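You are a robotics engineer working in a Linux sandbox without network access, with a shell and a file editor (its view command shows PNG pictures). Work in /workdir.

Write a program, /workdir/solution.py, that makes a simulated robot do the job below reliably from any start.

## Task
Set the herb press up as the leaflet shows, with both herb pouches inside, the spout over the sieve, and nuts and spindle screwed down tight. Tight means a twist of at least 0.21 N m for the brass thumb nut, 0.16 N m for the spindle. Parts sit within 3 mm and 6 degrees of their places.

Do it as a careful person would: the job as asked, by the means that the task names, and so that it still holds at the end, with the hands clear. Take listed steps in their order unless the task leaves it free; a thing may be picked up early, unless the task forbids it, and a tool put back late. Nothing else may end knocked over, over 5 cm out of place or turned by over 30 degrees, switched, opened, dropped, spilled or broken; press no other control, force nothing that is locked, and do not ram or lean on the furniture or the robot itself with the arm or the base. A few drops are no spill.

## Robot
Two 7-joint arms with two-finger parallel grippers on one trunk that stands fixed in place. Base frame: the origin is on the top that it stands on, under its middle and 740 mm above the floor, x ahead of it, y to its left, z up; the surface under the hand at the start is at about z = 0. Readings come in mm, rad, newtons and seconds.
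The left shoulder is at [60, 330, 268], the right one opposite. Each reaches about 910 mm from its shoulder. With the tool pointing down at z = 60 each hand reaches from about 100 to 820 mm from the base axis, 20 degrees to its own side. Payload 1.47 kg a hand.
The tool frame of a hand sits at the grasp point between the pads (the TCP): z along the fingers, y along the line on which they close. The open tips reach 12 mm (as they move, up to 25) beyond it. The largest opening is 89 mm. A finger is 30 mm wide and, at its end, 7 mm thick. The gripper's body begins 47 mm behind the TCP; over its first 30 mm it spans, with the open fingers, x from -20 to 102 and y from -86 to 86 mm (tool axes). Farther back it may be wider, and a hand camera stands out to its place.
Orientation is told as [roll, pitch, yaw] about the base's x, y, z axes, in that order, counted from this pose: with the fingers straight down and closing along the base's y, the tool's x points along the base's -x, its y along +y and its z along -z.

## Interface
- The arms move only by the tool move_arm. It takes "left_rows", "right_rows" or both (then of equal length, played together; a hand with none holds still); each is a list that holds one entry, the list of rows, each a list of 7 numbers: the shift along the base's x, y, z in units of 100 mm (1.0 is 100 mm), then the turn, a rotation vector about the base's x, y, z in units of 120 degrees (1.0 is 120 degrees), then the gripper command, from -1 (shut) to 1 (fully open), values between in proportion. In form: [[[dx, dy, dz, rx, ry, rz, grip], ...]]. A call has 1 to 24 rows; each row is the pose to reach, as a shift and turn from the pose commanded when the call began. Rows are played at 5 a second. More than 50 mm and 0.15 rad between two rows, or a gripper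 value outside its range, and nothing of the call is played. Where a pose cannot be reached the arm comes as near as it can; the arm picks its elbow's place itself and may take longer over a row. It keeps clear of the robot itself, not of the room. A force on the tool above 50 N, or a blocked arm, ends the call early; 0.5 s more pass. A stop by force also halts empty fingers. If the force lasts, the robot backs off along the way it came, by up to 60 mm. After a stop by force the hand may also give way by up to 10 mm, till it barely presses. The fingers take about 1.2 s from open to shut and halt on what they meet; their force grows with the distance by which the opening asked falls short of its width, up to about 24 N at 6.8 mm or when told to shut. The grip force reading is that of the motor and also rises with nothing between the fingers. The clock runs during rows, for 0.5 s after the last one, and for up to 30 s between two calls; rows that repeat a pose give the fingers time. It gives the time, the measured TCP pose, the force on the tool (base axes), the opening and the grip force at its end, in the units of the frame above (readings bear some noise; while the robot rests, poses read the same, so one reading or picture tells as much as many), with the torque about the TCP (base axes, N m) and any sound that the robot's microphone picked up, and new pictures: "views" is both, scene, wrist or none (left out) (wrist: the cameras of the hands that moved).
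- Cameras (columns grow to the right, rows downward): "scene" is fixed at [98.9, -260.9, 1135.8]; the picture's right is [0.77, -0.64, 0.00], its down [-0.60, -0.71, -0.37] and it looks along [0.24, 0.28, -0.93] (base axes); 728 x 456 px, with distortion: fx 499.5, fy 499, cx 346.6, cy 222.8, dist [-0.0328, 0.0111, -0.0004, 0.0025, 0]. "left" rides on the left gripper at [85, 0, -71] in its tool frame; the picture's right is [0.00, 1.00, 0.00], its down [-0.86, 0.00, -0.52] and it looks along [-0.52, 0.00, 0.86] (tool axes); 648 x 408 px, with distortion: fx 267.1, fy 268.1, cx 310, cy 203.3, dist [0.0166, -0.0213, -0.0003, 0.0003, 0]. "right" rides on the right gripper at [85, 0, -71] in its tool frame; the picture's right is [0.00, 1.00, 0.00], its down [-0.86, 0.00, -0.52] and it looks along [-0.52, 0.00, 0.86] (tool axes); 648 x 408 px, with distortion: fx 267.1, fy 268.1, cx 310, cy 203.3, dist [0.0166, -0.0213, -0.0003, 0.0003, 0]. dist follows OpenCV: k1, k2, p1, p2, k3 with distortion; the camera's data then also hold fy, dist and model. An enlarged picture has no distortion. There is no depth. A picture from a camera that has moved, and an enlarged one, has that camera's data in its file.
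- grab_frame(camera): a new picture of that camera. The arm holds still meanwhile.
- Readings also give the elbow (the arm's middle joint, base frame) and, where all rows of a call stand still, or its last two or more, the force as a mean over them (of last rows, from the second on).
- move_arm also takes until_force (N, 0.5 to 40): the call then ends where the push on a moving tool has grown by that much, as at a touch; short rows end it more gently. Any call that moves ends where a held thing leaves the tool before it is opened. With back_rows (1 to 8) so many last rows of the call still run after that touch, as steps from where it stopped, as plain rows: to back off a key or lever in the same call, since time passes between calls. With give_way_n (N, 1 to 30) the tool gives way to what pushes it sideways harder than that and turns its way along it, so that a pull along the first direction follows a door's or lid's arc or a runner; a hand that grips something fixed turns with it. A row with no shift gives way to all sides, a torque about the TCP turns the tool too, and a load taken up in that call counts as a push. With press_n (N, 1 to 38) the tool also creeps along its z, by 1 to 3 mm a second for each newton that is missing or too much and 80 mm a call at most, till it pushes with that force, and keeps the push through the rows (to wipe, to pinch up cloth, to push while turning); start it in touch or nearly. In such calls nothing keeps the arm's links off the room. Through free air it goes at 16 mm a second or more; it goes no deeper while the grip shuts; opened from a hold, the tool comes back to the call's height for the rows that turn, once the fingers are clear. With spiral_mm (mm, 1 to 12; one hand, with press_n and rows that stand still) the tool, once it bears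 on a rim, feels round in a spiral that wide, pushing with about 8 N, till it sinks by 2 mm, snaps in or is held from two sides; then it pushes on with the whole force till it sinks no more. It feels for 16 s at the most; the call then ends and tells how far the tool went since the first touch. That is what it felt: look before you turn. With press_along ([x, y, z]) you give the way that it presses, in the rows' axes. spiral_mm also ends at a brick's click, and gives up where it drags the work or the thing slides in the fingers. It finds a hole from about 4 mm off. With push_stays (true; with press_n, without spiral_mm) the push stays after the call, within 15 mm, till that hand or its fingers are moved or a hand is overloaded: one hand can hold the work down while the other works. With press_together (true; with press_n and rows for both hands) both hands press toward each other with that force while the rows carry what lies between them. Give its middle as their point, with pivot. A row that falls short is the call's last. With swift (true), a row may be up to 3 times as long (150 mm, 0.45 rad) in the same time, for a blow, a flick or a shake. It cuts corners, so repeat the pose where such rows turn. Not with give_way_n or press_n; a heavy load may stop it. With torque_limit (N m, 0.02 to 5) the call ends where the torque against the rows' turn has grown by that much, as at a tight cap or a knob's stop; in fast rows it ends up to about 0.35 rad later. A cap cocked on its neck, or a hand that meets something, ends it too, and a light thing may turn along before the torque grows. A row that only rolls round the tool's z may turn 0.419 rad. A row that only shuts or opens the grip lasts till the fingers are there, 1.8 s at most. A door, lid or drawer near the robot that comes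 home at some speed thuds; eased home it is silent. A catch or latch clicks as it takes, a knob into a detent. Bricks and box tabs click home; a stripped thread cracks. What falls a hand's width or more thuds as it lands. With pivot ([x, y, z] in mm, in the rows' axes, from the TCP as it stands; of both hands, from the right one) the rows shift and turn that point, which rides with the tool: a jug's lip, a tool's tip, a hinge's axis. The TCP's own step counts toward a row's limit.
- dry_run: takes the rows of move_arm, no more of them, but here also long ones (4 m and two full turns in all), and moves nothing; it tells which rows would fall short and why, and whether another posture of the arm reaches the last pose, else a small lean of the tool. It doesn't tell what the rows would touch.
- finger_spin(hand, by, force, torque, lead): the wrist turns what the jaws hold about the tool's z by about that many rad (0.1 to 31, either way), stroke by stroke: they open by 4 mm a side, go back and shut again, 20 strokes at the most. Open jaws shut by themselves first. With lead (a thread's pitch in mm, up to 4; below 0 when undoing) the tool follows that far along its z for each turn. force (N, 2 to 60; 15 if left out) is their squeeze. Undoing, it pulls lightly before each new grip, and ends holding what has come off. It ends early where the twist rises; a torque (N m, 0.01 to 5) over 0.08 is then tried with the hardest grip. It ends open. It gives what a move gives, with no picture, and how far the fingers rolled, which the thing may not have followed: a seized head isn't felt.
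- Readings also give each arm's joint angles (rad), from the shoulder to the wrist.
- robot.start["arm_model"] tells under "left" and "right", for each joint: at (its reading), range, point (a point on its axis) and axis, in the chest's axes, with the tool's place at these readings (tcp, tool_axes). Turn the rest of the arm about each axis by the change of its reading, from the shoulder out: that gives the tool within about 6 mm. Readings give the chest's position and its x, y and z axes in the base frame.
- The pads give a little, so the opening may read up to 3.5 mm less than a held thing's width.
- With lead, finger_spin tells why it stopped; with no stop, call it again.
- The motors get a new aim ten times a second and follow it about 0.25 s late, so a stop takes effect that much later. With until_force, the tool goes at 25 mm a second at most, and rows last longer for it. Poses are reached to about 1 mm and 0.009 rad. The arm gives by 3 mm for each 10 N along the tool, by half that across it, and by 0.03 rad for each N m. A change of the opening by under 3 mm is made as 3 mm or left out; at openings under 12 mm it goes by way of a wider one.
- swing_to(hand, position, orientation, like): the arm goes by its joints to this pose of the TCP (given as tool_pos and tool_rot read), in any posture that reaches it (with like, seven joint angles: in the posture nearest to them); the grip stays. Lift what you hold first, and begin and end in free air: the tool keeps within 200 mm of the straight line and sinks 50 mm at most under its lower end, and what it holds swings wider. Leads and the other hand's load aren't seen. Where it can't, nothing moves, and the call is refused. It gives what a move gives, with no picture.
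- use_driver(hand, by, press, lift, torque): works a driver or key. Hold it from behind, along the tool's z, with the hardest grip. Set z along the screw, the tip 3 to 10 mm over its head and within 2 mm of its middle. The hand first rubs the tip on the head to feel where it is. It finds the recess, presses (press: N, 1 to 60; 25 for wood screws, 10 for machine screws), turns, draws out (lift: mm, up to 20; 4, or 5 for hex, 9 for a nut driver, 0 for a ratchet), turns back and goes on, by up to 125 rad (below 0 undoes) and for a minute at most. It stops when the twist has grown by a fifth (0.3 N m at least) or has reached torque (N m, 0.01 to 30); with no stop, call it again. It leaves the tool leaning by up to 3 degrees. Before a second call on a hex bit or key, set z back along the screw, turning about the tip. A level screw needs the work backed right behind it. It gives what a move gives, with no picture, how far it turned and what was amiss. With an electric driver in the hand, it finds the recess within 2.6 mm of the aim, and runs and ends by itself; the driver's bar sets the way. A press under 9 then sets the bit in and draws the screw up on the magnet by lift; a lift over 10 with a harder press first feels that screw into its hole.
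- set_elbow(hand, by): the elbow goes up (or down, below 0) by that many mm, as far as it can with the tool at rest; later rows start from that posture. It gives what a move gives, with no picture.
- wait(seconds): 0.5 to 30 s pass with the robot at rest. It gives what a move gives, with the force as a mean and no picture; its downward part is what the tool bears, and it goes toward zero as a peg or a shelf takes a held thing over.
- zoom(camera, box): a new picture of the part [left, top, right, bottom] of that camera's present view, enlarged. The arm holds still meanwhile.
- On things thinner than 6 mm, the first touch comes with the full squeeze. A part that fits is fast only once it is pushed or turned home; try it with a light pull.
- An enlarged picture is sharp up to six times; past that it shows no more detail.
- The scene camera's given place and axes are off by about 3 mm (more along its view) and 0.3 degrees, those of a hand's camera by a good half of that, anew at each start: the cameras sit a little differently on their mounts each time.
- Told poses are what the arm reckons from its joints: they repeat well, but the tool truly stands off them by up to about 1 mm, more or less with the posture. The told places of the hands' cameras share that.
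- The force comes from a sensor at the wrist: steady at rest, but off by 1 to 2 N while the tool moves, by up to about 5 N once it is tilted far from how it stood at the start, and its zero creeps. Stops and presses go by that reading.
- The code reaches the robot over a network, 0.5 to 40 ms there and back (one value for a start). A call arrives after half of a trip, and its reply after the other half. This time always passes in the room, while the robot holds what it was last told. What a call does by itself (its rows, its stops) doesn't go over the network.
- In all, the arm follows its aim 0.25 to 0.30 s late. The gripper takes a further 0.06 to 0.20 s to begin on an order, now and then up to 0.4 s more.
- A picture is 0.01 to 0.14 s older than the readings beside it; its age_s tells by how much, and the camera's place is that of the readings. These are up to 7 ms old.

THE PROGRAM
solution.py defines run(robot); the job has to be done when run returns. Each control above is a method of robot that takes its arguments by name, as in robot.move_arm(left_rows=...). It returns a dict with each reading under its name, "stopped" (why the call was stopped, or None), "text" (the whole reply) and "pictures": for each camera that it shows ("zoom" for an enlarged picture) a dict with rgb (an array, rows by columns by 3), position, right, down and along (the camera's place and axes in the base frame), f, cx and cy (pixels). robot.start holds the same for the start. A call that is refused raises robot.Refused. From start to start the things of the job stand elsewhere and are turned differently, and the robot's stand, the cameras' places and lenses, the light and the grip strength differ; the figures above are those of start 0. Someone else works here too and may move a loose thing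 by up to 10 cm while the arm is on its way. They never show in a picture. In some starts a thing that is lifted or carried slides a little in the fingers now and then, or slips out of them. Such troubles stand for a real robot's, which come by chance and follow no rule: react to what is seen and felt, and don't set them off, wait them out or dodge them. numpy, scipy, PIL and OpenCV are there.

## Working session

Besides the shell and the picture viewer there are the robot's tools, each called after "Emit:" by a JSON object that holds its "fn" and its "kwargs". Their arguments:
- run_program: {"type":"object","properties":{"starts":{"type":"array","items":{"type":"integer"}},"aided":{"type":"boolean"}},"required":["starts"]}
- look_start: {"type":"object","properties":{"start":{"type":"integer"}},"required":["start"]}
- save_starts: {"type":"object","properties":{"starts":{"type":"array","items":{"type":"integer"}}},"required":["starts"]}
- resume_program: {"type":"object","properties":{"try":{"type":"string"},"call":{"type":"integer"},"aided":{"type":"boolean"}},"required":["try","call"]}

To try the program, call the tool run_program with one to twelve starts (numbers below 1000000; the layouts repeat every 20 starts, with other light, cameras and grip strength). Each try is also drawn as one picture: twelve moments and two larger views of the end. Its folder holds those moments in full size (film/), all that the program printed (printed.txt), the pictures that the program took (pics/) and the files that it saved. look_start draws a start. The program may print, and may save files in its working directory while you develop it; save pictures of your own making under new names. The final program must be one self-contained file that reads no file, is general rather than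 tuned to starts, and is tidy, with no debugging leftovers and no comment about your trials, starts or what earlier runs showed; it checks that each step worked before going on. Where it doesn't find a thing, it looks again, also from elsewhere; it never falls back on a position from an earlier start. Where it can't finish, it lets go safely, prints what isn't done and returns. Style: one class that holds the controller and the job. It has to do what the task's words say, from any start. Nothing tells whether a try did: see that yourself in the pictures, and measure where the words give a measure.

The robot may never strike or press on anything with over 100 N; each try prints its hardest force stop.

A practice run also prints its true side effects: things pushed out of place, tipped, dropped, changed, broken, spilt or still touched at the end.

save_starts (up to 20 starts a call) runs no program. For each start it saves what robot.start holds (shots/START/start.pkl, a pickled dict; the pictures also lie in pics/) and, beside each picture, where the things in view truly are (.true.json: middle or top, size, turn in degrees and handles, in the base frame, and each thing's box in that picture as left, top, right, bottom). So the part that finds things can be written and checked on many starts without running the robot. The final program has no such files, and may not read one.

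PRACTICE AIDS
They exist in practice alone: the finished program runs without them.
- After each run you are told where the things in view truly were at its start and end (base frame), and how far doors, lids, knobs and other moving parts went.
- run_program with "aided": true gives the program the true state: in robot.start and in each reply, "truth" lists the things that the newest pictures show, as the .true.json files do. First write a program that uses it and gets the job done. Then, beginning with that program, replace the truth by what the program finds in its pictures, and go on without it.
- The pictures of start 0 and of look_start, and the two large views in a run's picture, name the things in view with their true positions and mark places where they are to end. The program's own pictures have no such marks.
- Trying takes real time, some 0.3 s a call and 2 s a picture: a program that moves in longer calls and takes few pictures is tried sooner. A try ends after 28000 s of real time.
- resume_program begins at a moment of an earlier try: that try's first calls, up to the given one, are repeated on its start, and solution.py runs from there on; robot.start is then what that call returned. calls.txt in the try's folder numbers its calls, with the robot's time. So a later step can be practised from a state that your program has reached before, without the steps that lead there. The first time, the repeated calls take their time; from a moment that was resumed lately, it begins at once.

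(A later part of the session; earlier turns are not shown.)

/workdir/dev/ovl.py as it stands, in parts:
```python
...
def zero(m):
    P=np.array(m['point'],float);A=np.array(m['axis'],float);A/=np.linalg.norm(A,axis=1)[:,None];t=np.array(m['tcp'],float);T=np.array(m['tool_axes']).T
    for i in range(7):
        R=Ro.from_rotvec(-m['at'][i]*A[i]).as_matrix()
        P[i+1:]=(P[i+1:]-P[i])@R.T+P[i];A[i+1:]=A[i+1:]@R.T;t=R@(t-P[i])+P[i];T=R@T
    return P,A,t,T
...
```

View /workdir/dev/a.png

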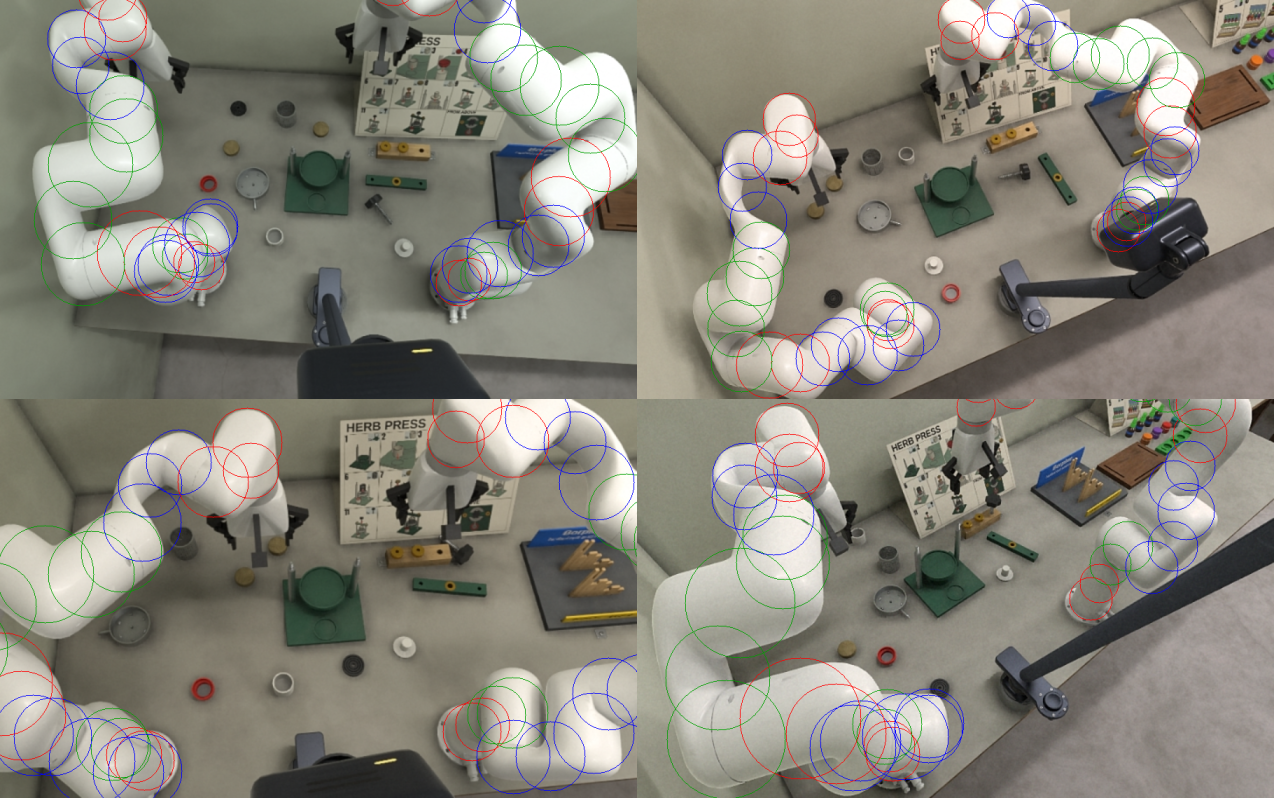

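View /workdir/dev/b.png

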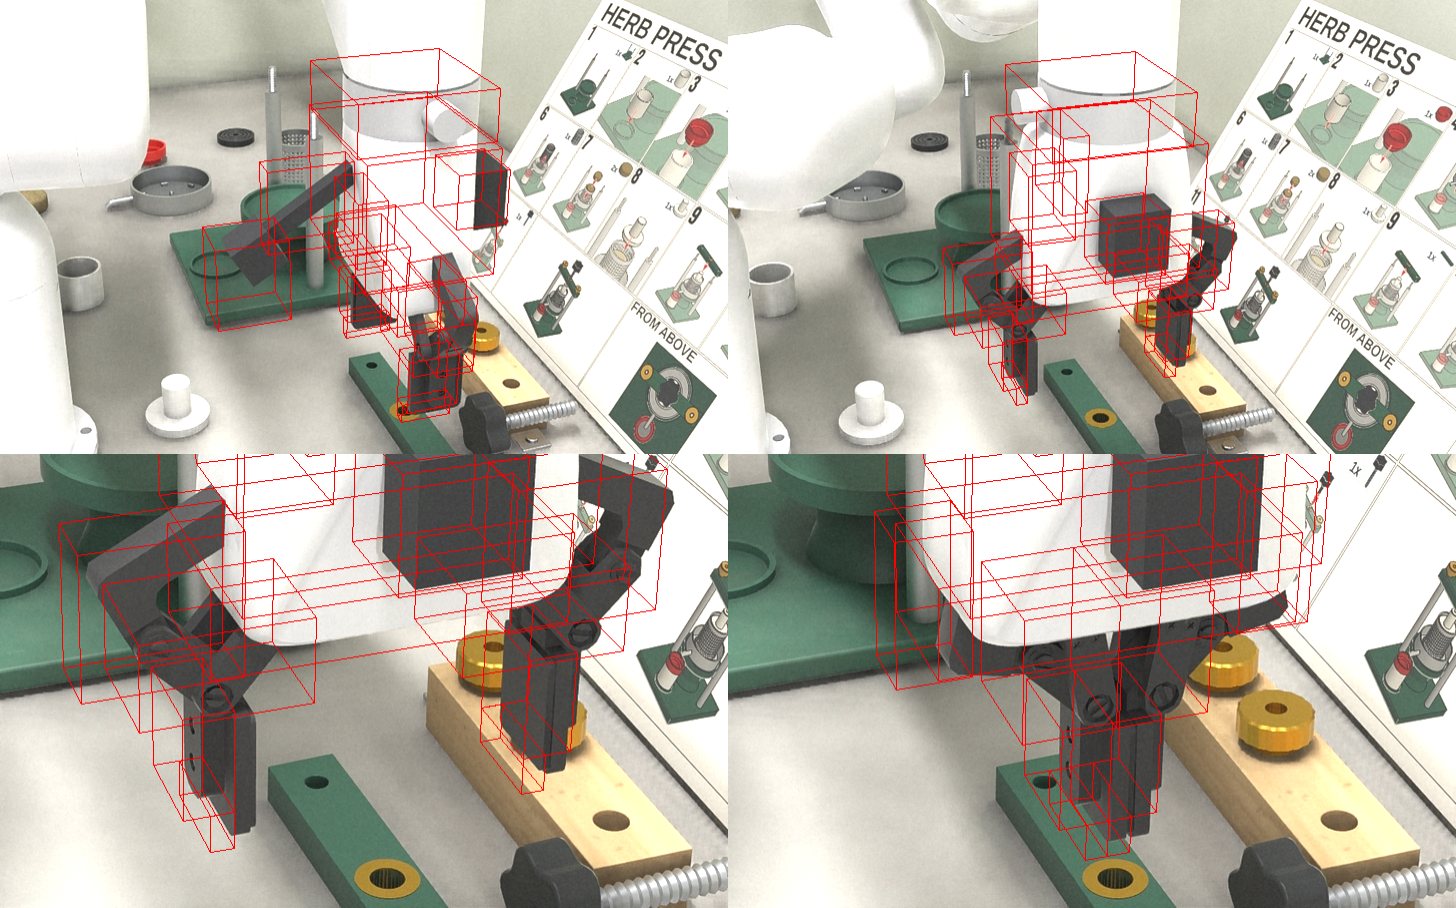

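```bash
cd /workdir; mkdir -p src; cat > src/00_head.py <<'E'
import itertools
from types import SimpleNamespace as Rec

import cv2
import numpy as np
from scipy import ndimage
from scipy.spatial.transform import Rotation

HANDS = ("left", "right")
OTHER = {"left": "right", "right": "left"}
UP = np.array([0.0, 0.0, 1.0])
DOWNWARD = np.diag([-1.0, 1.0, -1.0])       # tool axes at roll = pitch = yaw = 0
FULL_OPENING = 89.0

# Balls that cover the right arm with all joints at zero: link, x, y, z from the shoulder, radius.
# The left arm is its mirror image.
ARM_BALLS = np.array([
    (0, 0, 0, -230, 62), (0, 0, 0, -160, 52), (1, 0, 0, -80, 52), (1, 0, 15, 0, 60),
    (2, 0, 85, 0, 60), (2, 0, 85, 60, 54), (2, 0, 55, 125, 58), (2, 0, 0, 150, 54), (2, 0, 0, 195, 50),
    (3, 25, 0, 245, 52), (3, 52, 5, 293, 60), (4, 52, -85, 293, 56), (4, 25, -85, 345, 50),
    (4, -10, -50, 400, 56), (4, -25, 0, 420, 52), (4, -25, 0, 470, 47), (5, -25, -15, 520, 48),
    (5, -25, -55, 575, 44), (5, -25, -60, 635, 46), (6, -25, 0, 635, 50), (6, -101, 0, 625, 50),
    (6, -101, 0, 690, 42)], float)
ARM_MARGIN = 14.0


def turn(vector):
    """Rotation matrix of a rotation vector."""
    return Rotation.from_rotvec(vector).as_matrix()


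def yawed(angle):
    return turn(UP * angle)


def turn_between(first, second):
    """Rotation vector that takes the first axes to the second."""
    return Rotation.from_matrix(second @ np.swapaxes(first, -1, -2)).as_rotvec()


def pose(axes, origin):
    matrix = np.eye(4)
    matrix[:3, :3], matrix[:3, 3] = axes, origin
    return matrix


def shifted(matrix, shift):
    return pose(matrix[:3, :3], matrix[:3, 3] + shift)


def apply(matrix, points):
    return np.asarray(points, float) @ matrix[:3, :3].T + matrix[:3, 3]


def box(xs, ys, zs, frame=np.eye(4)):
    spans = np.array([xs, ys, zs], float)
    return Rec(round=False, frame=frame @ pose(np.eye(3), spans.mean(1)), half=np.ptp(spans, axis=1) / 2)


def cylinder(x, y, radius, zs, frame=np.eye(4)):
    solid = box((x - radius, x + radius), (y - radius, y + radius), zs, frame)
    solid.round = True
    return solid


def distance_to(solid, points):
    """Signed distance of points from a box or cylinder."""
    local = np.abs((points - solid.frame[:3, 3]) @ solid.frame[:3, :3])
    x, y, z = local[..., 0], local[..., 1], local[..., 2] - solid.half[2]
    if solid.round:
        x = np.hypot(x, y) - solid.half[0]
        return np.hypot(np.maximum(x, 0), np.maximum(z, 0)) + np.minimum(np.maximum(x, z), 0)
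    x, y = x - solid.half[0], y - solid.half[1]
    outside = np.sqrt(np.maximum(x, 0) ** 2 + np.maximum(y, 0) ** 2 + np.maximum(z, 0) ** 2)
    return outside + np.minimum(np.maximum(np.maximum(x, y), z), 0)


def surface_points(solid, step):
    """Points on the edges and faces of a solid, about step apart."""
    ticks = [np.linspace(-h, h, int(np.ceil(2 * h / step)) + 1) for h in solid.half]
    if solid.round:
        angles = np.linspace(0, 2 * np.pi, max(8, 3 * len(ticks[0])), endpoint=False)
        points = np.array([(solid.half[0] * np.cos(a), solid.half[0] * np.sin(a), z)
                           for a in angles for z in ticks[2]])
    else:
        points = np.array(list(itertools.product(*ticks)))
        points = points[np.isclose(np.abs(points), solid.half).any(1)]
    return apply(solid.frame, points)


def tip_reach(opening):
    """How far the finger tips stand beyond the TCP: they swing on 55 mm links."""
    return np.sqrt(55.0 ** 2 - (opening / 2 - 9) ** 2) - 30.0


def hand_solids(opening):
    """The hand in tool axes; the two finger ends come first."""
    inner, tip = opening / 2, tip_reach(opening)
    layers = [(15, inner, inner + 7, tip - 12, tip), (15, inner, inner + 14, tip - 45, tip - 12),
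              (19, inner / 2, inner + 26, -60, tip - 45), (10, 40, inner / 2 + 64, -88, -42)]
    fingers = [box((-x, x), (side * y0, side * y1), (z0, z1)) for x, y0, y1, z0, z1 in layers for side in (1, -1)]
    return fingers + [box((-21, 21), (-54, 54), (-78, -47)), box((-32, 32), (-52, 52), (-150, -78)),
                      cylinder(0, 0, 42, (-180, -120)), box((-62, -30), (-19, 19), (-126, -90)),
                      box((74, 114), (-17, 17), (-104, -62)), box((30, 80), (-8, 8), (-140, -90))]


E
cat > src/20_arm.py <<'E'
class HerbPress:
    """Assembles the herb press with whichever arm suits each step."""

    def __init__(self, robot):
        self.robot = robot
        self.reading = robot.start
        self.chains = {hand: self.zero_chain(hand) for hand in HANDS}
        self.grip = {hand: 1.0 for hand in HANDS}
        self.mount = {hand: np.eye(4) for hand in HANDS}
        self.load = {hand: None for hand in HANDS}
        self.solids = {"mast": [cylinder(-5, 0, 48, (0, 90)), box((-110, 78), (-26, 26), (70, 125)),
                                cylinder(0, 0, 24, (0, 640), pose(turn([0, -0.253, 0]), [-6, 0, 110])),
                                box((-210, -50), (-90, 90), (690, 900))]}
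        self.rng = np.random.default_rng(0)

    # ------------------------------------------------------------------ arm model

    def zero_chain(self, hand):
        """The arm's joint axes, tool and covering balls with all joints at zero."""
        model = self.robot.start["arm_model"][hand]
        points = np.array(model["point"], float) + self.robot.start["chest position"]
        axes = np.array(model["axis"], float)
        axes /= np.linalg.norm(axes, axis=1, keepdims=True)
        tool = pose(Rotation.from_matrix(np.array(model["tool_axes"]).T).as_matrix(),
                    np.add(model["tcp"], self.robot.start["chest position"]))
        for i, angle in enumerate(model["at"]):
            back = turn(-angle * axes[i])
            undo = pose(back, points[i] - back @ points[i])
            points[i:], axes[i:], tool = apply(undo, points[i:]), axes[i:] @ back.T, undo @ tool
        mirror = [1, -1 if hand == "left" else 1, 1]
        return Rec(points=points, axes=axes, tool=tool, limits=np.array(model["range"], float),
                   balls=points[0] + ARM_BALLS[:, 1:4] * mirror)

    def links(self, hand, joints):
        """For each row of joint angles the poses of base and links; the last one is the tool's."""
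        chain = self.chains[hand]
        poses = np.tile(np.eye(4), (len(joints), 9, 1, 1))
        for i in range(7):
            step = np.tile(np.eye(4), (len(joints), 1, 1))
            step[:, :3, :3] = turn(joints[:, i:i + 1] * chain.axes[i])
            step[:, :3, 3] = chain.points[i] - step[:, :3, :3] @ chain.points[i]
            poses[:, i + 1] = poses[:, i] @ step
        poses[:, 8] = poses[:, 7] @ chain.tool
        return poses

    def solve(self, hand, targets, seeds, keep_swivel=True):
        """Joint angles for tool poses, and which of them are reached well inside the joints' ranges."""
        chain, joints = self.chains[hand], np.array(seeds, float)
        for _ in range(30):
            poses = self.links(hand, joints)
            error = np.hstack([(targets[:, :3, 3] - poses[:, 8, :3, 3]) / 300,
                               turn_between(poses[:, 8, :3, :3], targets[:, :3, :3])])
            reached = np.abs(error).max(1) < 3e-4
            if reached.all():
                break
            axes = np.einsum("nkij,kj->nki", poses[:, :7, :3, :3], chain.axes)
            points = np.einsum("nkij,kj->nki", poses[:, :7, :3, :3], chain.points) + poses[:, :7, :3, 3]
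            rates = np.concatenate([np.cross(axes, poses[:, 8:, :3, 3] - points) / 300, axes], 2)
            if keep_swivel:
                rates[:, 2] = 0
            normal = np.swapaxes(rates, 1, 2) @ rates + 1e-3 * np.eye(6)
            step = (rates @ np.linalg.solve(normal, error[..., None]))[..., 0]
            joints += step / np.maximum(1, np.abs(step).max(1, keepdims=True) / 0.5)
        joints = (joints + np.pi) % (2 * np.pi) - np.pi
        inside = ((joints > chain.limits[:, 0] + 0.12) & (joints < chain.limits[:, 1] - 0.12)).all(1)
        return joints, reached & inside & (joints[:, 3] > 0.62)

    def postures(self, hand, targets, swivels):
        """Elbow-up postures for each tool pose and each angle of the upper arm's roll joint."""
        chain = self.chains[hand]
        targets = np.repeat(targets, len(swivels), 0)
        wrist = targets[:, :3, 3] - 247 * targets[:, :3, 2] - chain.points[0]
        bearing = np.arctan2(wrist[:, 1], wrist[:, 0])
        heading = np.arctan2(-targets[:, 0, 1], targets[:, 1, 1])
        seeds = np.tile([0, -0.2, 0, 2.0, 0, 1.3, 0], (len(targets), 1))
        seeds[:, 2] = np.tile(swivels, len(targets) // len(swivels))
        seeds[:, 0] = bearing * chain.axes[0, 2] - seeds[:, 2]
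        seeds[:, 6] = (bearing - heading) * chain.axes[0, 2] - np.pi
        return self.solve(hand, targets, seeds)

    def ball_centres(self, hand, poses):
        links = poses[:, ARM_BALLS[:, 0].astype(int)]
        return np.einsum("nkij,kj->nki", links[..., :3, :3], self.chains[hand].balls) + links[..., :3, 3]

    def clearance(self, hand, joints, opening, load=None, ignore=(), other=None):
        """For each row of joint angles, how far arm, hand and load stay from all that is known."""
        poses = self.links(hand, joints)
        balls, radii = self.ball_centres(hand, poses), ARM_BALLS[:, 4] + ARM_MARGIN
        shapes = [surface_points(solid, 11 if i < 4 else 24) for i, solid in enumerate(hand_solids(opening))]
        tips = sum(map(len, shapes[:4]))
        local = np.vstack(shapes + [surface_points(solid, 14) for solid in load or []])
        points = local @ np.swapaxes(poses[:, 8, :3, :3], 1, 2) + poses[:, 8:, :3, 3]
        least = np.minimum((balls[:, 4:, 2] - radii[4:]).min(1),
                           points[:, tips if "bench" in ignore else 0:, 2].min(1))
        for name, solids in self.solids.items():
            for solid in solids if name not in ignore else []:
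                least = np.minimum(least, (distance_to(solid, balls[:, 4:]) - radii[4:]).min(1))
                near = distance_to(solid, poses[:, 8, :3, 3]) < 230
                least[near] = np.minimum(least[near], distance_to(solid, points[near]).min(1))
        sparse = points[:, ::4]
        own = np.linalg.norm(sparse[:, :, None] - balls[:, None, :9], axis=3) - radii[:9]
        wrist = np.linalg.norm(balls[:, 17:, None] - balls[:, None, :7], axis=3) - radii[17:, None] - ARM_BALLS[:7, 4]
        still = self.links(OTHER[hand], np.array([self.joints(OTHER[hand]) if other is None else other]))
        centres = np.vstack([self.ball_centres(OTHER[hand], still)[0],
                             apply(still[0, 8], [(0, 0, -90), (0, 0, -20), (85, 0, -85)])])
        sizes = np.concatenate([ARM_BALLS[:, 4], [90, 70, 40]]) + ARM_MARGIN
        arms = np.linalg.norm(balls[:, :, None] - centres, axis=3) - radii[:, None] - sizes
        hands = np.linalg.norm(sparse[:, :, None] - centres, axis=3) - sizes
        return np.min([least] + [gaps.min((1, 2)) for gaps in (own, wrist, arms, hands)], axis=0)

    # ------------------------------------------------------------------ motion

    def call(self, name, **arguments):
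        reply = getattr(self.robot, name)(**arguments)
        if "t" in reply and "left_tool_pos" in reply:
            self.reading = reply
        return reply

    def joints(self, hand):
        return np.array(self.reading[hand + "_joint angles"], float)

    def tool(self, hand):
        axes = Rotation.from_euler("xyz", self.reading[hand + "_tool_rot"]).as_matrix() @ DOWNWARD
        return pose(axes, self.reading[hand + "_tool_pos"])

    def opening(self, hand):
        return self.reading[hand + "_grip_width"]

    def force(self, hand):
        return np.array(self.reading[hand + "_ft_force"], float)

    def play(self, hand, steps, **options):
        """Play (shift in mm, rotation vector) steps from the present pose with the present grip."""
        rows = [[*map(float, np.divide(shift, 100)), *map(float, np.divide(spin, 2 * np.pi / 3)), self.grip[hand]]
                for shift, spin in steps]
        return self.call("move_arm", **{hand + "_rows": [rows]}, **options)

    def nudge(self, hand, shift, spin=(0, 0, 0), step=30.0, settle=0, **options):
        """Move the tool along a straight line, at most step mm a row."""
        shift, spin = np.asarray(shift, float), np.asarray(spin, float)
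        count = int(np.ceil(max(np.linalg.norm(shift) / step, np.linalg.norm(spin) / 0.12, 1)))
        count = min(count, 24 - settle)
        shares = [(k + 1) / count for k in range(count)] + [1.0] * settle
        return self.play(hand, [(shift * share, spin * share) for share in shares], **options)

    def glide(self, hand, target, **options):
        now = self.tool(hand)
        return self.nudge(hand, target[:3, 3] - now[:3, 3], turn_between(now[:3, :3], target[:3, :3]), **options)

    def set_opening(self, hand, opening):
        self.grip[hand] = float(np.clip(2 * opening / FULL_OPENING - 1, -1, 1))
        return self.nudge(hand, (0, 0, 0))

    def way_is_clear(self, hand, start, end, margin):
        """Whether the straight way in joint space keeps the margin; near its ends it may be as tight as they are."""
        ends = self.links(hand, np.array([start, end]))[:, 8, :3, 3]
        count = int(max(np.abs(end - start).max() / 0.06, np.linalg.norm(ends[1] - ends[0]) / 15)) + 3
        shares = np.linspace(0, 1, count)
        gaps = self.clearance(hand, start + shares[:, None] * (end - start), self.opening(hand), self.load[hand])
        steps = np.arange(count)
        needed = np.minimum(margin, np.minimum(gaps[0] + 2 * steps, gaps[-1] + 2 * steps[::-1]) - 2)
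        return (gaps >= needed).all()

    def find_way(self, hand, goal, margin=16.0):
        """Joint-space waypoints to the goal: straight, else over the top, else by a detour."""
        start = self.joints(hand)
        if self.way_is_clear(hand, start, goal, margin):
            return [goal]
        ends = self.links(hand, np.array([start, goal]))[:, 8]
        for detours in (0, 40):
            for height in (180, 220, 260, 300, 350, 400):
                raised = ends.copy()
                raised[:, 2, 3] = np.maximum(raised[:, 2, 3], height)
                (first, last), valid = self.solve(hand, raised, [start, goal])
                first, last = (first if valid[0] else start), (last if valid[1] else goal)
                if not (self.way_is_clear(hand, start, first, margin) and self.way_is_clear(hand, last, goal, margin)):
                    continue
                vias = (first + last) / 2 + self.rng.normal(size=(detours + 1, 7)) * [.4, .4, .4, .4, .2, .3, .3]
                vias[0] = (first + last) / 2
                limits = self.chains[hand].limits
                vias = np.clip(vias, limits[:, 0] + 0.1, limits[:, 1] - 0.1)
                vias = vias[self.clearance(hand, vias, self.opening(hand), self.load[hand]) > margin]
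                for via in sorted(vias, key=lambda q: np.abs(2 * q - first - last).sum())[:8]:
                    if self.way_is_clear(hand, first, via, margin) and self.way_is_clear(hand, via, last, margin):
                        return [first, via, last, goal] if detours else [first, last, goal]
        raise RuntimeError(f"the {hand} arm finds no clear way")

    def travel(self, hand, goal):
        """Swing to a posture along a checked way. False if the robot stopped on the way."""
        for waypoint in self.find_way(hand, goal):
            start = self.joints(hand)
            change = np.abs(waypoint - start)
            count = int(np.ceil(max(change[:6].max() / 0.7, change[6] / 3.0))) if change.max() > 0.01 else 0
            for k in range(count):
                joints = start + (waypoint - start) * (k + 1) / count
                tool = self.links(hand, joints[None])[0, 8]
                angles = Rotation.from_matrix(tool[:3, :3] @ DOWNWARD).as_euler("xyz")
                reply = self.call("swing_to", hand=hand, position=tool[:3, 3].tolist(),
                                  orientation=angles.tolist(), like=joints.tolist())
                if reply["stopped"]:
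                    return False
        return True

E
cat > dev/tail_common.py <<'E'


# ---- dev only
import time, pickle, json
np.set_printoptions(precision=2, suppress=True, linewidth=170)
T0=time.time()
def dump(name,obj): pickle.dump(obj,open(name+'.pkl','wb'))
def truth_room(self):
    T={t['name']:t for t in self.robot.start['truth']}
    c=T['press frame']['centre']; F=pose(np.eye(3),[c[0]+17.3,c[1],0])
    self.solids['press']=[box((-100,65),(-88,88),(0,12),F),cylinder(0,0,52,(0,68),F),cylinder(0,70,9,(0,190),F),cylinder(0,-70,9,(0,190),F)]
    self.solids['room']=[box((360,900),(-2000,2000),(0,2000),F),box((-2000,2000),(595,1200),(0,2000),F),box((150,350),(-510,0),(0,270),F),box((-125,130),(-800,-480),(0,160),F)]
    return F
E
cat src/00_head.py src/20_arm.py dev/tail_common.py - > solution.py <<'E'
CAM=pose(np.array([[0,1,0],[-0.856,0,-0.5169],[-0.5169,0,0.856]]).T,[85,0,-71])
def run(robot):
    self=HerbPress(robot); F=truth_room(self)
    def go(h,T):
        q,ok=self.postures(h,T[None],[0,.5,-.5])
        c=self.clearance(h,q,self.opening(h)); ok&=c>8
        if not ok.any(): print('no posture',h,T[:3,3]); return False
        q=q[ok][0]
        try: r=self.travel(h,q)
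        except Exception as e: print('EXC',e); return False
        if not r: print(self.reading['text'])
        print('go',h,self.reading['t'],round(time.time()-T0),self.tool(h)[:3,3]-T[:3,3],self.joints(h)-q)
        return True
    data=[]
    def view(h,name,X,rad,dist,pitch,yaw):
        R=yawed(yaw)@turn([0,pitch,0])@DOWNWARD
        T=pose(R,np.array(X)-dist*R@CAM[:3,2]-R@CAM[:3,3])
        if not go(h,T): return
        self.call('wait',seconds=0.5)
        k=max(34,rad*267/dist)
        p=self.call('zoom',camera=h,box=[int(310-k*1.588),int(203-k),int(310+k*1.588),int(203+k)])['pictures']['zoom']
        data.append(dict(name=name,X=X,hand=h,pic=p,tool=self.tool(h),q=self.joints(h)))
    go('left',pose(DOWNWARD,[380,330,380]))
    h='right'
    go(h,pose(DOWNWARD,[330,-430,80]))
    for w in (89,70,58,47,30,10,0):
        self.set_opening(h,w)
        self.glide(h,pose(DOWNWARD,[330,-430,tip_reach(w)+6]))
        a=self.tool(h)[:3,3];f0=self.force(h)
        r=self.nudge(h,[0,0,-12],step=1,until_force=3)
        print('touch',w,self.opening(h),tip_reach(w),a,self.tool(h)[:3,3],f0,self.force(h),r['stopped'],r['t'])
        self.nudge(h,[0,0,20])
    print(r['text'])
    self.set_opening(h,89)
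    for d in ([0,0,100],[.3,0,0],[.3,0,0],[0,.3,0],[0,.3,0],[-.5,-.5,0],[1,0,0],[60,60,0]):
        q0=self.joints(h);T=self.tool(h)
        self.nudge(h,d); q,_=self.solve(h,shifted(T,d)[None],[q0],False)
        print('nudge',d,self.tool(h)[:3,3]-T[:3,3],turn_between(T[:3,:3],self.tool(h)[:3,:3])*100,self.joints(h),q[0])
    for k in range(2):
        self.play(h,[((0,0,0),(0,0,-0.41*(i+1))) for i in range(6)]);print('roll',self.reading['t'],self.tool(h)[:3,3],self.joints(h))
    for yaw in (0,-1.5,3.1,1.6):
        view(h,'frame',apply(F,[-15,0,90]),115,400,0.15,yaw)
    view(h,'frame',apply(F,[-15,0,90]),115,400,-0.3,-0.3)
    view(h,'frame',apply(F,[-15,0,90]),115,400,-0.3,1.2)
    for t in robot.start['truth']:
        if t['name'] in('press frame','press leaflet') or t['centre'][1]>-60: continue
        for yaw in (0,-1.5,3.1,1.6): view(h,t['name'],t['centre'],max(t['size'])*.62+10,260,0,yaw)
    go('right',pose(DOWNWARD,[380,-330,380]))
    h='left'
    for yaw in (0,1.5,3.1,-1.6):
        view(h,'frame',apply(F,[-15,0,90]),115,400,0.15,yaw)
    for t in robot.start['truth']:
        if t['name'] in('press frame','press leaflet') or t['centre'][1]<=-60: continue
        for yaw in (0,1.5,3.1,-1.6): view(h,t['name'],t['centre'],max(t['size'])*.62+5,240,0,yaw)
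    dump('data',data)
E
```

```text
(no output)
```

Emit:
{"fn": "run_program", "kwargs": {"starts": [1], "aided": true}}

```text
start 1: the program ran to its end; ended at 224 s after 172 calls; force stops 0; side effects: none; picture: runs/005_start1/film.png
truly, at the start (base frame, mm): white beaker middle [159.0, 146.0, 18.0], turned -92.0 degrees; red sieve middle [301.0, 346.0, 11.0], turned 172.0 degrees; drip pan middle [294.0, 218.0, 12.0], turned -80.0 degrees; drain disc middle [553.0, 293.0, 5.0], turned 156.0 degrees; perforated sleeve middle [527.0, 143.0, 31.0], turned 39.0 degrees; herb pouch middle [495.0, 40.0, 10.0], turned -134.0 degrees; herb pouch middle [417.0, 297.0, 10.0], turned 33.0 degrees; white plunger middle [155.0, -201.0, 18.0], turned -110.0 degrees; green crossbar middle [342.0, -181.0, 8.0], turned 88.0 degrees; brass thumb nut middle [436.0, -145.0, 38.0], turned 90.0 degrees; brass thumb nut middle [436.0, -195.0, 38.0], turned 90.0 degrees; spindle middle [249.0, -138.0, 23.0], turned 129.0 degrees; press leaflet middle [587.0, -268.0, 133.0], turned -88.0 degrees; press frame middle [319.0, 40.0, 95.0], turned -90.0 degrees
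truly, at the end (base frame, mm): white beaker middle [159.0, 146.0, 18.0], turned -92.0 degrees; red sieve middle [301.0, 346.0, 11.0], turned 172.0 degrees; drip pan middle [294.0, 218.0, 12.0], turned -80.0 degrees; drain disc middle [553.0, 293.0, 5.0], turned 156.0 degrees; perforated sleeve middle [527.0, 143.0, 31.0], turned 39.0 degrees; herb pouch middle [495.0, 40.0, 10.0], turned -134.0 degrees; herb pouch middle [417.0, 297.0, 10.0], turned 33.0 degrees; white plunger middle [155.0, -201.0, 18.0], turned -110.0 degrees; green crossbar middle [342.0, -181.0, 8.0], turned 88.0 degrees; brass thumb nut middle [436.0, -145.0, 38.0], turned 90.0 degrees; brass thumb nut middle [436.0, -195.0, 38.0], turned 90.0 degrees; spindle middle [249.0, -138.0, 23.0], turned 129.0 degrees; press frame middle [319.0, 40.0, 95.0], turned -90.0 degrees; press leaflet middle [587.0, -268.0, 133.0], turned -88.0 degrees; stepped side middle [371.0, -589.0, 76.0], turned 0.0 degrees; stepped side middle [301.0, -589.0, 76.0], turned 0.0 degrees
right 90.1 291 [ 0.35 -0.05 -0.26] [-0.03  0.    0.02 -0.    0.02  0.   -0.02]
go right 93.5 301 [-0.04 -0.13 -0.26] [-0.04 -0.01  0.04  0.    0.04 -0.   -0.03]
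go right 97.5 315 [-0.1  0.3  0. ] [ 0. -0. -0.  0.  0.  0.  0.]
go left 105.4 337 [-0.56 -0.1  -0.35] [-0.01 -0.    0.01  0.    0.   -0.   -0.  ]
go left 108.8 345 [-0.25  0.24 -0.45] [-0.06  0.    0.05  0.    0.01  0.   -0.01]
go left 112.3 356 [ 0.33 -0.28 -0.55] [-0.06 -0.    0.05  0.    0.01 -0.   -0.01]
go left 115.8 366 [-0.03 -0.1  -0.45] [-0.06  0.    0.05 -0.    0.02 -0.   -0.02]
go left 123.5 387 [ 0.26 -0.3   0.26] [-0.03 -0.02  0.03 -0.    0.03  0.01 -0.02]
go left 127.3 400 [ 0.46 -0.44 -0.04] [-0.02  0.01  0.01 -0.    0.02  0.   -0.02]
go left 130.6 411 [ 0.38  0.02 -0.04] [-0.02 -0.    0.02 -0.    0.02 -0.   -0.02]
go left 133.7 418 [-0.14 -0.34 -0.44] [-0.01 -0.    0.01  0.    0.01  0.   -0.01]
go left 141.1 441 [-0.14 -0.1  -0.44] [-0.01  0.    0.   -0.    0.    0.   -0.  ]
go left 148.3 462 [ 0.36 -0.04  0.36] [ 0.02  0.   -0.02 -0.   -0.02  0.    0.01]
go left 151.7 474 [ 0.18 -0.08 -0.14] [-0.    0.    0.   -0.    0.01  0.   -0.01]
go left 155.1 487 [-0.34  0.36 -0.04] [ 0.01 -0.   -0.01  0.   -0.   -0.   -0.  ]
go left 162.0 513 [-0.24  0.    0.06] [ 0.03 -0.   -0.03 -0.   -0.03  0.    0.02]
go left 167.3 532 [-0.24  0.16 -0.64] [-0.    0.01  0.   -0.   -0.    0.   -0.  ]
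go left 172.5 549 [-0.32  0.02 -0.54] [-0.02 -0.    0.02  0.    0.01 -0.   -0.01]
go left 175.9 560 [ 0.16 -0.14 -0.24] [ 0.02 -0.   -0.02  0.   -0.01 -0.    0.01]
no posture left [513.94 293.   139.44]
go left 182.2 578 [-0.04  0.16 -0.84] [ 0.07  0.   -0.08 -0.    0.02  0.   -0.01]
no posture left [592.02 291.38 139.44]
go left 188.1 594 [-0.34  0.16 -0.04] [ 0.04 -0.   -0.04  0.01  0.01 -0.01 -0.01]
go left 195.4 617 [ 0.16  0.1  -0.44] [-0.16  0.    0.16  0.   -0.01 -0.    0.01]
no posture left [524.24 104.04 165.44]
EXC the left arm finds no clear way
go left 205.3 643 [ 0.26  0.16 -0.94] [-0.1   0.    0.1   0.   -0.02 -0.    0.01]
no posture left [455.94  40.   144.44]
no posture left [492.24   1.04 144.44]
no posture left [534.02  38.38 144.44]
no posture left [496.14  79.04 144.44]
go left 213.3 671 [0.06 0.2  0.36] [ 0.01 -0.01 -0.02  0.   -0.01  0.    0.  ]
go left 216.6 682 [-0.34  0.46 -0.14] [ 0.01 -0.   -0.01  0.   -0.   -0.   -0.  ]
go left 220.0 693 [ 0.08  0.22 -0.04] [-0.08  0.    0.08 -0.    0.01  0.   -0.01]
go left 223.5 702 [-0.14  0.46  0.56] [-0.02 -0.    0.02  0.    0.01  0.   -0.01]
```

```bash
cd /workdir; head -52 runs/005_start1/printed.txt | cut -c1-260 | grep -v "^left_\|^chest"
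```

```text
go left 1.2 4 [ 0.  -0.3  0.5] [ 0.01 -0.   -0.    0.   -0.   -0.    0.  ]
no posture right [ 330. -430.   80.]
touch 89 88.0 12.008927622589937 [ 336.  -431.9   22.9] [ 336.1 -431.5   23. ] [ 4.7 -1.7 12.6] [-1.3  1.6  5.7] stopped in row 3 (right hand): the force on the tool changed by as much as was asked; the commanded pose now lies on the row's line, as far along a
touch 70 72.1 18.466483264210538 [ 335.4 -436.4   31.4] [ 335.7 -437.7   31.6] [-1.9 -9.9 19.6] [-1.8 -0.9  4.9] stopped in row 3 (right hand): the force on the tool changed by as much as was asked; the commanded pose now lies on the row's line, as far along a
touch 58 58.9 21.234753829797995 [ 333.9 -437.4   34.8] [ 333.7 -438.1   34.2] [ -8.8 -13.1  27.1] [-1.6  0.   3.8] stopped in row 4 (right hand): the force on the tool changed by as much as was asked; the commanded pose now lies on the row's line, as far alon
touch 47 48.1 23.054217551482182 [ 332.7 -437.7   37.1] [ 332.5 -438.    37.3] [ -6.6 -11.3  24. ] [-2.1  0.1  4.9] stopped in row 3 (right hand): the force on the tool changed by as much as was asked; the commanded pose now lies on the row's line, as far alon
touch 30 30.5 24.671747731346578 [ 329.4 -430.2   30.1] [ 329.8 -430.3   25.1] [ 0.3  0.  -0.4] [-0.2 -0.1  0.3] stopped in row 8 (right hand): the force on the tool changed by as much as was asked; the commanded pose now lies on the row's line, as far along a
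touch 10 10.5 24.85435260760991 [ 330.8 -429.8   31.4] [ 330.4 -429.9   25.2] [ 0.6  0.  -0.1] [ 0.  -0.2  0.5] stopped in row 8 (right hand): the force on the tool changed by as much as was asked; the commanded pose now lies on the row's line, as far along as
touch 0 0.0 24.258639865002145 [ 330.1 -430.1   30.6] [ 330.4 -429.9   24.6] [ 0.   0.2 -0.2] [-0.4  0.1  0.4] stopped in row 8 (right hand): the force on the tool changed by as much as was asked; the commanded pose now lies on the row's line, as far along as 
t: 33.7
right_tool_pos: [330.4, -429.9, 24.6]
right_tool_rot: [0.0, 0.0, 0.005]
right_ft_force: [-0.4, 0.1, 0.4]
right_moment: [-0.01, -0.03, 0.0]
right_grip_width: 0.0
right_finger_force: 21.0
right_joint angles: [0.901, -0.442, -1.457, 2.827, -0.916, 0.565, -2.859]
right_elbow: [25.8, -456.0, 535.0]
right joints allow a turn about the tool's z of: [6.283, -0.349]
stopped in row 8 (right hand): the force on the tool changed by as much as was asked; the commanded pose now lies on the row's line, as far along as the tool got
nudge [0, 0, 100] [-0.1 -0.2 99.7] [ 0.  -0.4 -0. ] [ 0.58 -0.84 -0.92  2.73 -0.72  1.12 -2.92] [ 0.56 -0.81 -0.89  2.74 -0.69  1.1  -2.94]
nudge [0.3, 0, 0] [ 0.9  0.3 -0.2] [0.1 0.4 0. ] [ 0.59 -0.84 -0.92  2.73 -0.72  1.12 -2.92] [ 0.59 -0.84 -0.92  2.74 -0.72  1.12 -2.92]
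nudge [0.3, 0, 0] [ 0.  -0.1  0. ] [-0.1 -0.  -0. ] [ 0.59 -0.84 -0.92  2.73 -0.72  1.12 -2.92] [ 0.59 -0.83 -0.92  2.73 -0.72  1.12 -2.92]
nudge [0, 0.3, 0] [0. 0. 0.] [0. 0. 0.] [ 0.59 -0.84 -0.92  2.73 -0.72  1.12 -2.92] [ 0.59 -0.84 -0.92  2.73 -0.72  1.12 -2.91]
nudge [0, 0.3, 0] [ 0.   1.2 -0.1] [0. 0. 0.] [ 0.59 -0.84 -0.92  2.73 -0.72  1.12 -2.92] [ 0.59 -0.84 -0.92  2.73 -0.72  1.12 -2.91]
nudge [-0.5, -0.5, 0] [ 0.2 -1.1 -0.2] [0. 0. 0.] [ 0.59 -0.84 -0.92  2.73 -0.72  1.12 -2.92] [ 0.59 -0.84 -0.92  2.73 -0.72  1.12 -2.91]
nudge [1, 0, 0] [0.  0.1 0.1] [0. 0. 0.] [ 0.59 -0.84 -0.92  2.73 -0.72  1.12 -2.92] [ 0.6  -0.83 -0.93  2.73 -0.72  1.11 -2.91]
nudge [60, 60, 0] [60.8 60.2  0.1] [-0.   0.2  0. ] [ 0.87 -0.58 -0.96  2.61 -0.58  0.98 -2.81] [ 0.88 -0.6  -0.97  2.61 -0.59  0.98 -2.8 ]
roll 45.3 [ 391.4 -370.   144.1] [ 0.39 -0.39 -0.51  2.64 -0.25  0.86 -0.61]
roll 47.1 [ 391.7 -370.2  144. ] [-0.01 -0.35 -0.11  2.64 -0.05  0.84  1.69]
EXC the right arm finds no clear way
EXC the right arm finds no clear way
EXC the right arm finds no clear way
EXC the right arm finds no clear way
no posture right [133.55  98.08 313.3 ]
EXC the right arm finds no clear way
no posture right [ 105.61 -201.    169.56]
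go right 51.6 158 [-0.21 -0.57 -0.06] [-0.   -0.01  0.01  0.    0.    0.   -0.  ]
go right 54.8 168 [-0.05 -0.15 -0.36] [-0.03 -0.    0.02  0.    0.02  0.   -0.02]
no posture right [ 156.44 -250.37  169.56]
go right 61.0 187 [-0.01 -0.2  -0.06] [ 0.02 -0.   -0.02  0.   -0.02  0.    0.01]
go right 64.5 199 [-0.31  0.23 -0.36] [-0.01  0.    0.01 -0.    0.01  0.   -0.01]
```

```bash
cd /workdir; cat > dev/geo.py <<'E'
import sys,pickle,time
exec(open('src/00_head.py').read())
np.set_printoptions(precision=2,suppress=True,linewidth=170)
def delta(x): return pose(turn(np.asarray(x[3:6])/100),x[:3])
def mkshot(p):
    ax=Rotation.from_matrix(np.array([p['right'],p['down'],p['along']]).T).as_matrix()
    img=cv2.GaussianBlur(np.log(p['rgb'].astype(np.float32)+25),(0,0),0.9)
    return Rec(told=pose(ax,p['position']),f=p['f'],c=np.array([p['cx'],p['cy']]),img=img,rgb=p['rgb'])
def pix(s,cam,X):
    L=(X-cam[:3,3])@cam[:3,:3]; return L[:,:2]/L[:,2:]*s.f+s.c
def ring(r,z,x=0,y=0,n=60):
    a=np.linspace(0,2*np.pi,n,endpoint=False); P=np.stack([x+r*np.cos(a),y+r*np.sin(a),z+0*a],1)
    return np.stack([P,P+0.1*np.stack([-np.sin(a),np.cos(a),0*a],1)])
def seg(a,b,n=20):
    a,b=np.array(a,float),np.array(b,float);P=a+(b-a)*np.linspace(.1,.9,n)[:,None]
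    return np.stack([P,P+0.1*(b-a)/np.linalg.norm(b-a)])
def edges(s,u,t,reach):
    d=t-u;d/=np.linalg.norm(d,axis=1,keepdims=True);n=np.stack([d[:,1],-d[:,0]],1)
    k=np.arange(-reach-1.5,reach+1.6,0.5)
    prof=0
    for o in(-1.5,0,1.5):
        g=(u[:,None]+k[:,None]*n[:,None]+o*d[:,None]).astype(np.float32)
        prof=prof+cv2.remap(s.img,g[...,0],g[...,1],cv2.INTER_LINEAR,borderMode=cv2.BORDER_REPLICATE)/3
    G=np.linalg.norm(prof[:,2:]-prof[:,:-2],axis=2);k=k[1:-1]
    pk=(G[:,1:-1]>=G[:,:-2])&(G[:,1:-1]>G[:,2:])
    sc=np.where(pk,np.minimum(G[:,1:-1],0.08)*np.exp(-.5*(k[1:-1]/(reach*.6))**2),0)
    i=sc.argmax(1)+1;r=np.arange(len(u));a,b,c=G[r,i-1],G[r,i],G[r,i+1]
    off=k[i]+0.25*(a-c)/np.minimum(a-2*b+c,-1e-9)
    ok=(sc.max(1)>0)&(b>0.02)&(u>3).all(1)&(u<np.array(s.img.shape[1::-1])-3).all(1)
    return u+np.where(ok,off,0)[:,None]*n,n,ok
def bundle(shots,model,x,sig,reaches,cams):
    x=np.array(x,float);x0=x.copy();sig=np.array(sig,float)
    for reach in reaches:
        E=model(x);obs=[edges(s,pix(s,cams(x,s),e[0]),pix(s,cams(x,s),e[1]),reach) for s,e in zip(shots,E)]
        def res(x):
            E=model(x);return np.concatenate([((pix(s,cams(x,s),e[0])-o[0])*o[1]).sum(1)[o[2]] for s,e,o in zip(shots,E,obs)])
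        r=res(x);J=np.stack([(res(x+1e-3*np.eye(len(x))[i])-r)/1e-3 for i in range(len(x))],1)
        dx=np.zeros(len(x))
        for it in range(8):
            w=1/(1+((r+J@dx)/max(.4,reach/6))**2)**2/4
            H=J.T@(J*w[:,None])+np.diag(1/sig**2)
            dx=-np.linalg.solve(H,J.T@(w*r)+(x-x0)/sig**2)
        x+=dx
    r=res(x);return x,np.sqrt(np.diag(np.linalg.inv(H))),np.median(np.abs(r)),(np.abs(r)<1).sum()/sum(len(e[0]) for e in E)
def draw(s,cam,P,k=1):
    im=cv2.resize(s.rgb[:,:,::-1],None,fx=k,fy=k,interpolation=cv2.INTER_CUBIC)
    for u in pix(s,cam,P): cv2.circle(im,tuple(np.round(((u+.5)*k-.5)*16).astype(int)),12,(255,0,255),-1,cv2.LINE_AA,4)
    return im
def sheet(ims,cols,out,w=600):
    ims=[cv2.resize(i,(w,int(w*.63)),interpolation=cv2.INTER_AREA) for i in ims]
    while len(ims)%cols: ims.append(ims[0]*0)
    cv2.imwrite(out,np.vstack([np.hstack(ims[i:i+cols]) for i in range(0,len(ims),cols)]))
E
cat > dev/geo1.py <<'E'
exec(open('dev/geo.py').read())
D=pickle.load(open('runs/005_start1/data.pkl','rb'))
print([(i,d['name'],d['hand'][0]) for i,d in enumerate(D)])
# rectified, upscaled views to read first guesses from
def rect(s,X,z,half,sc):
    g=np.arange(-half,half,1/sc);yy,xx=np.meshgrid(-g,-g);P=np.stack([X[0]+xx,X[1]+yy,z+0*xx],-1)
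    u=pix(s,s.told,P.reshape(-1,3)).reshape(*xx.shape,2).astype(np.float32)
    return cv2.remap(s.rgb,u[...,0],u[...,1],cv2.INTER_CUBIC)[:,:,::-1]
sheet([d['pic']['rgb'][:,:,::-1] for d in D if d['name'] in('frame','drip pan')],3,'dev/a.png',620)
E
python3 dev/geo1.py
```

```text
[(0, 'white plunger', 'r'), (1, 'white plunger', 'r'), (2, 'green crossbar', 'r'), (3, 'green crossbar', 'r'), (4, 'green crossbar', 'r'), (5, 'brass thumb nut', 'r'), (6, 'brass thumb nut', 'r'), (7, 'spindle', 'r'), (8, 'spindle', 'r'), (9, 'spindle', 'r'), (10, 'spindle', 'r'), (11, 'frame', 'l'), (12, 'frame', 'l'), (13, 'frame', 'l'), (14, 'frame', 'l'), (15, 'white beaker', 'l'), (16, 'white beaker', 'l'), (17, 'white beaker', 'l'), (18, 'white beaker', 'l'), (19, 'red sieve', 'l'), (20, 'red sieve', 'l'), (21, 'red sieve', 'l'), (22, 'red sieve', 'l'), (23, 'drip pan', 'l'), (24, 'drip pan', 'l'), (25, 'drip pan', 'l'), (26, 'drip pan', 'l'), (27, 'drain disc', 'l'), (28, 'drain disc', 'l'), (29, 'perforated sleeve', 'l'), (30, 'perforated sleeve', 'l'), (31, 'herb pouch', 'l'), (32, 'herb pouch', 'l'), (33, 'herb pouch', 'l'), (34, 'herb pouch', 'l')]
```

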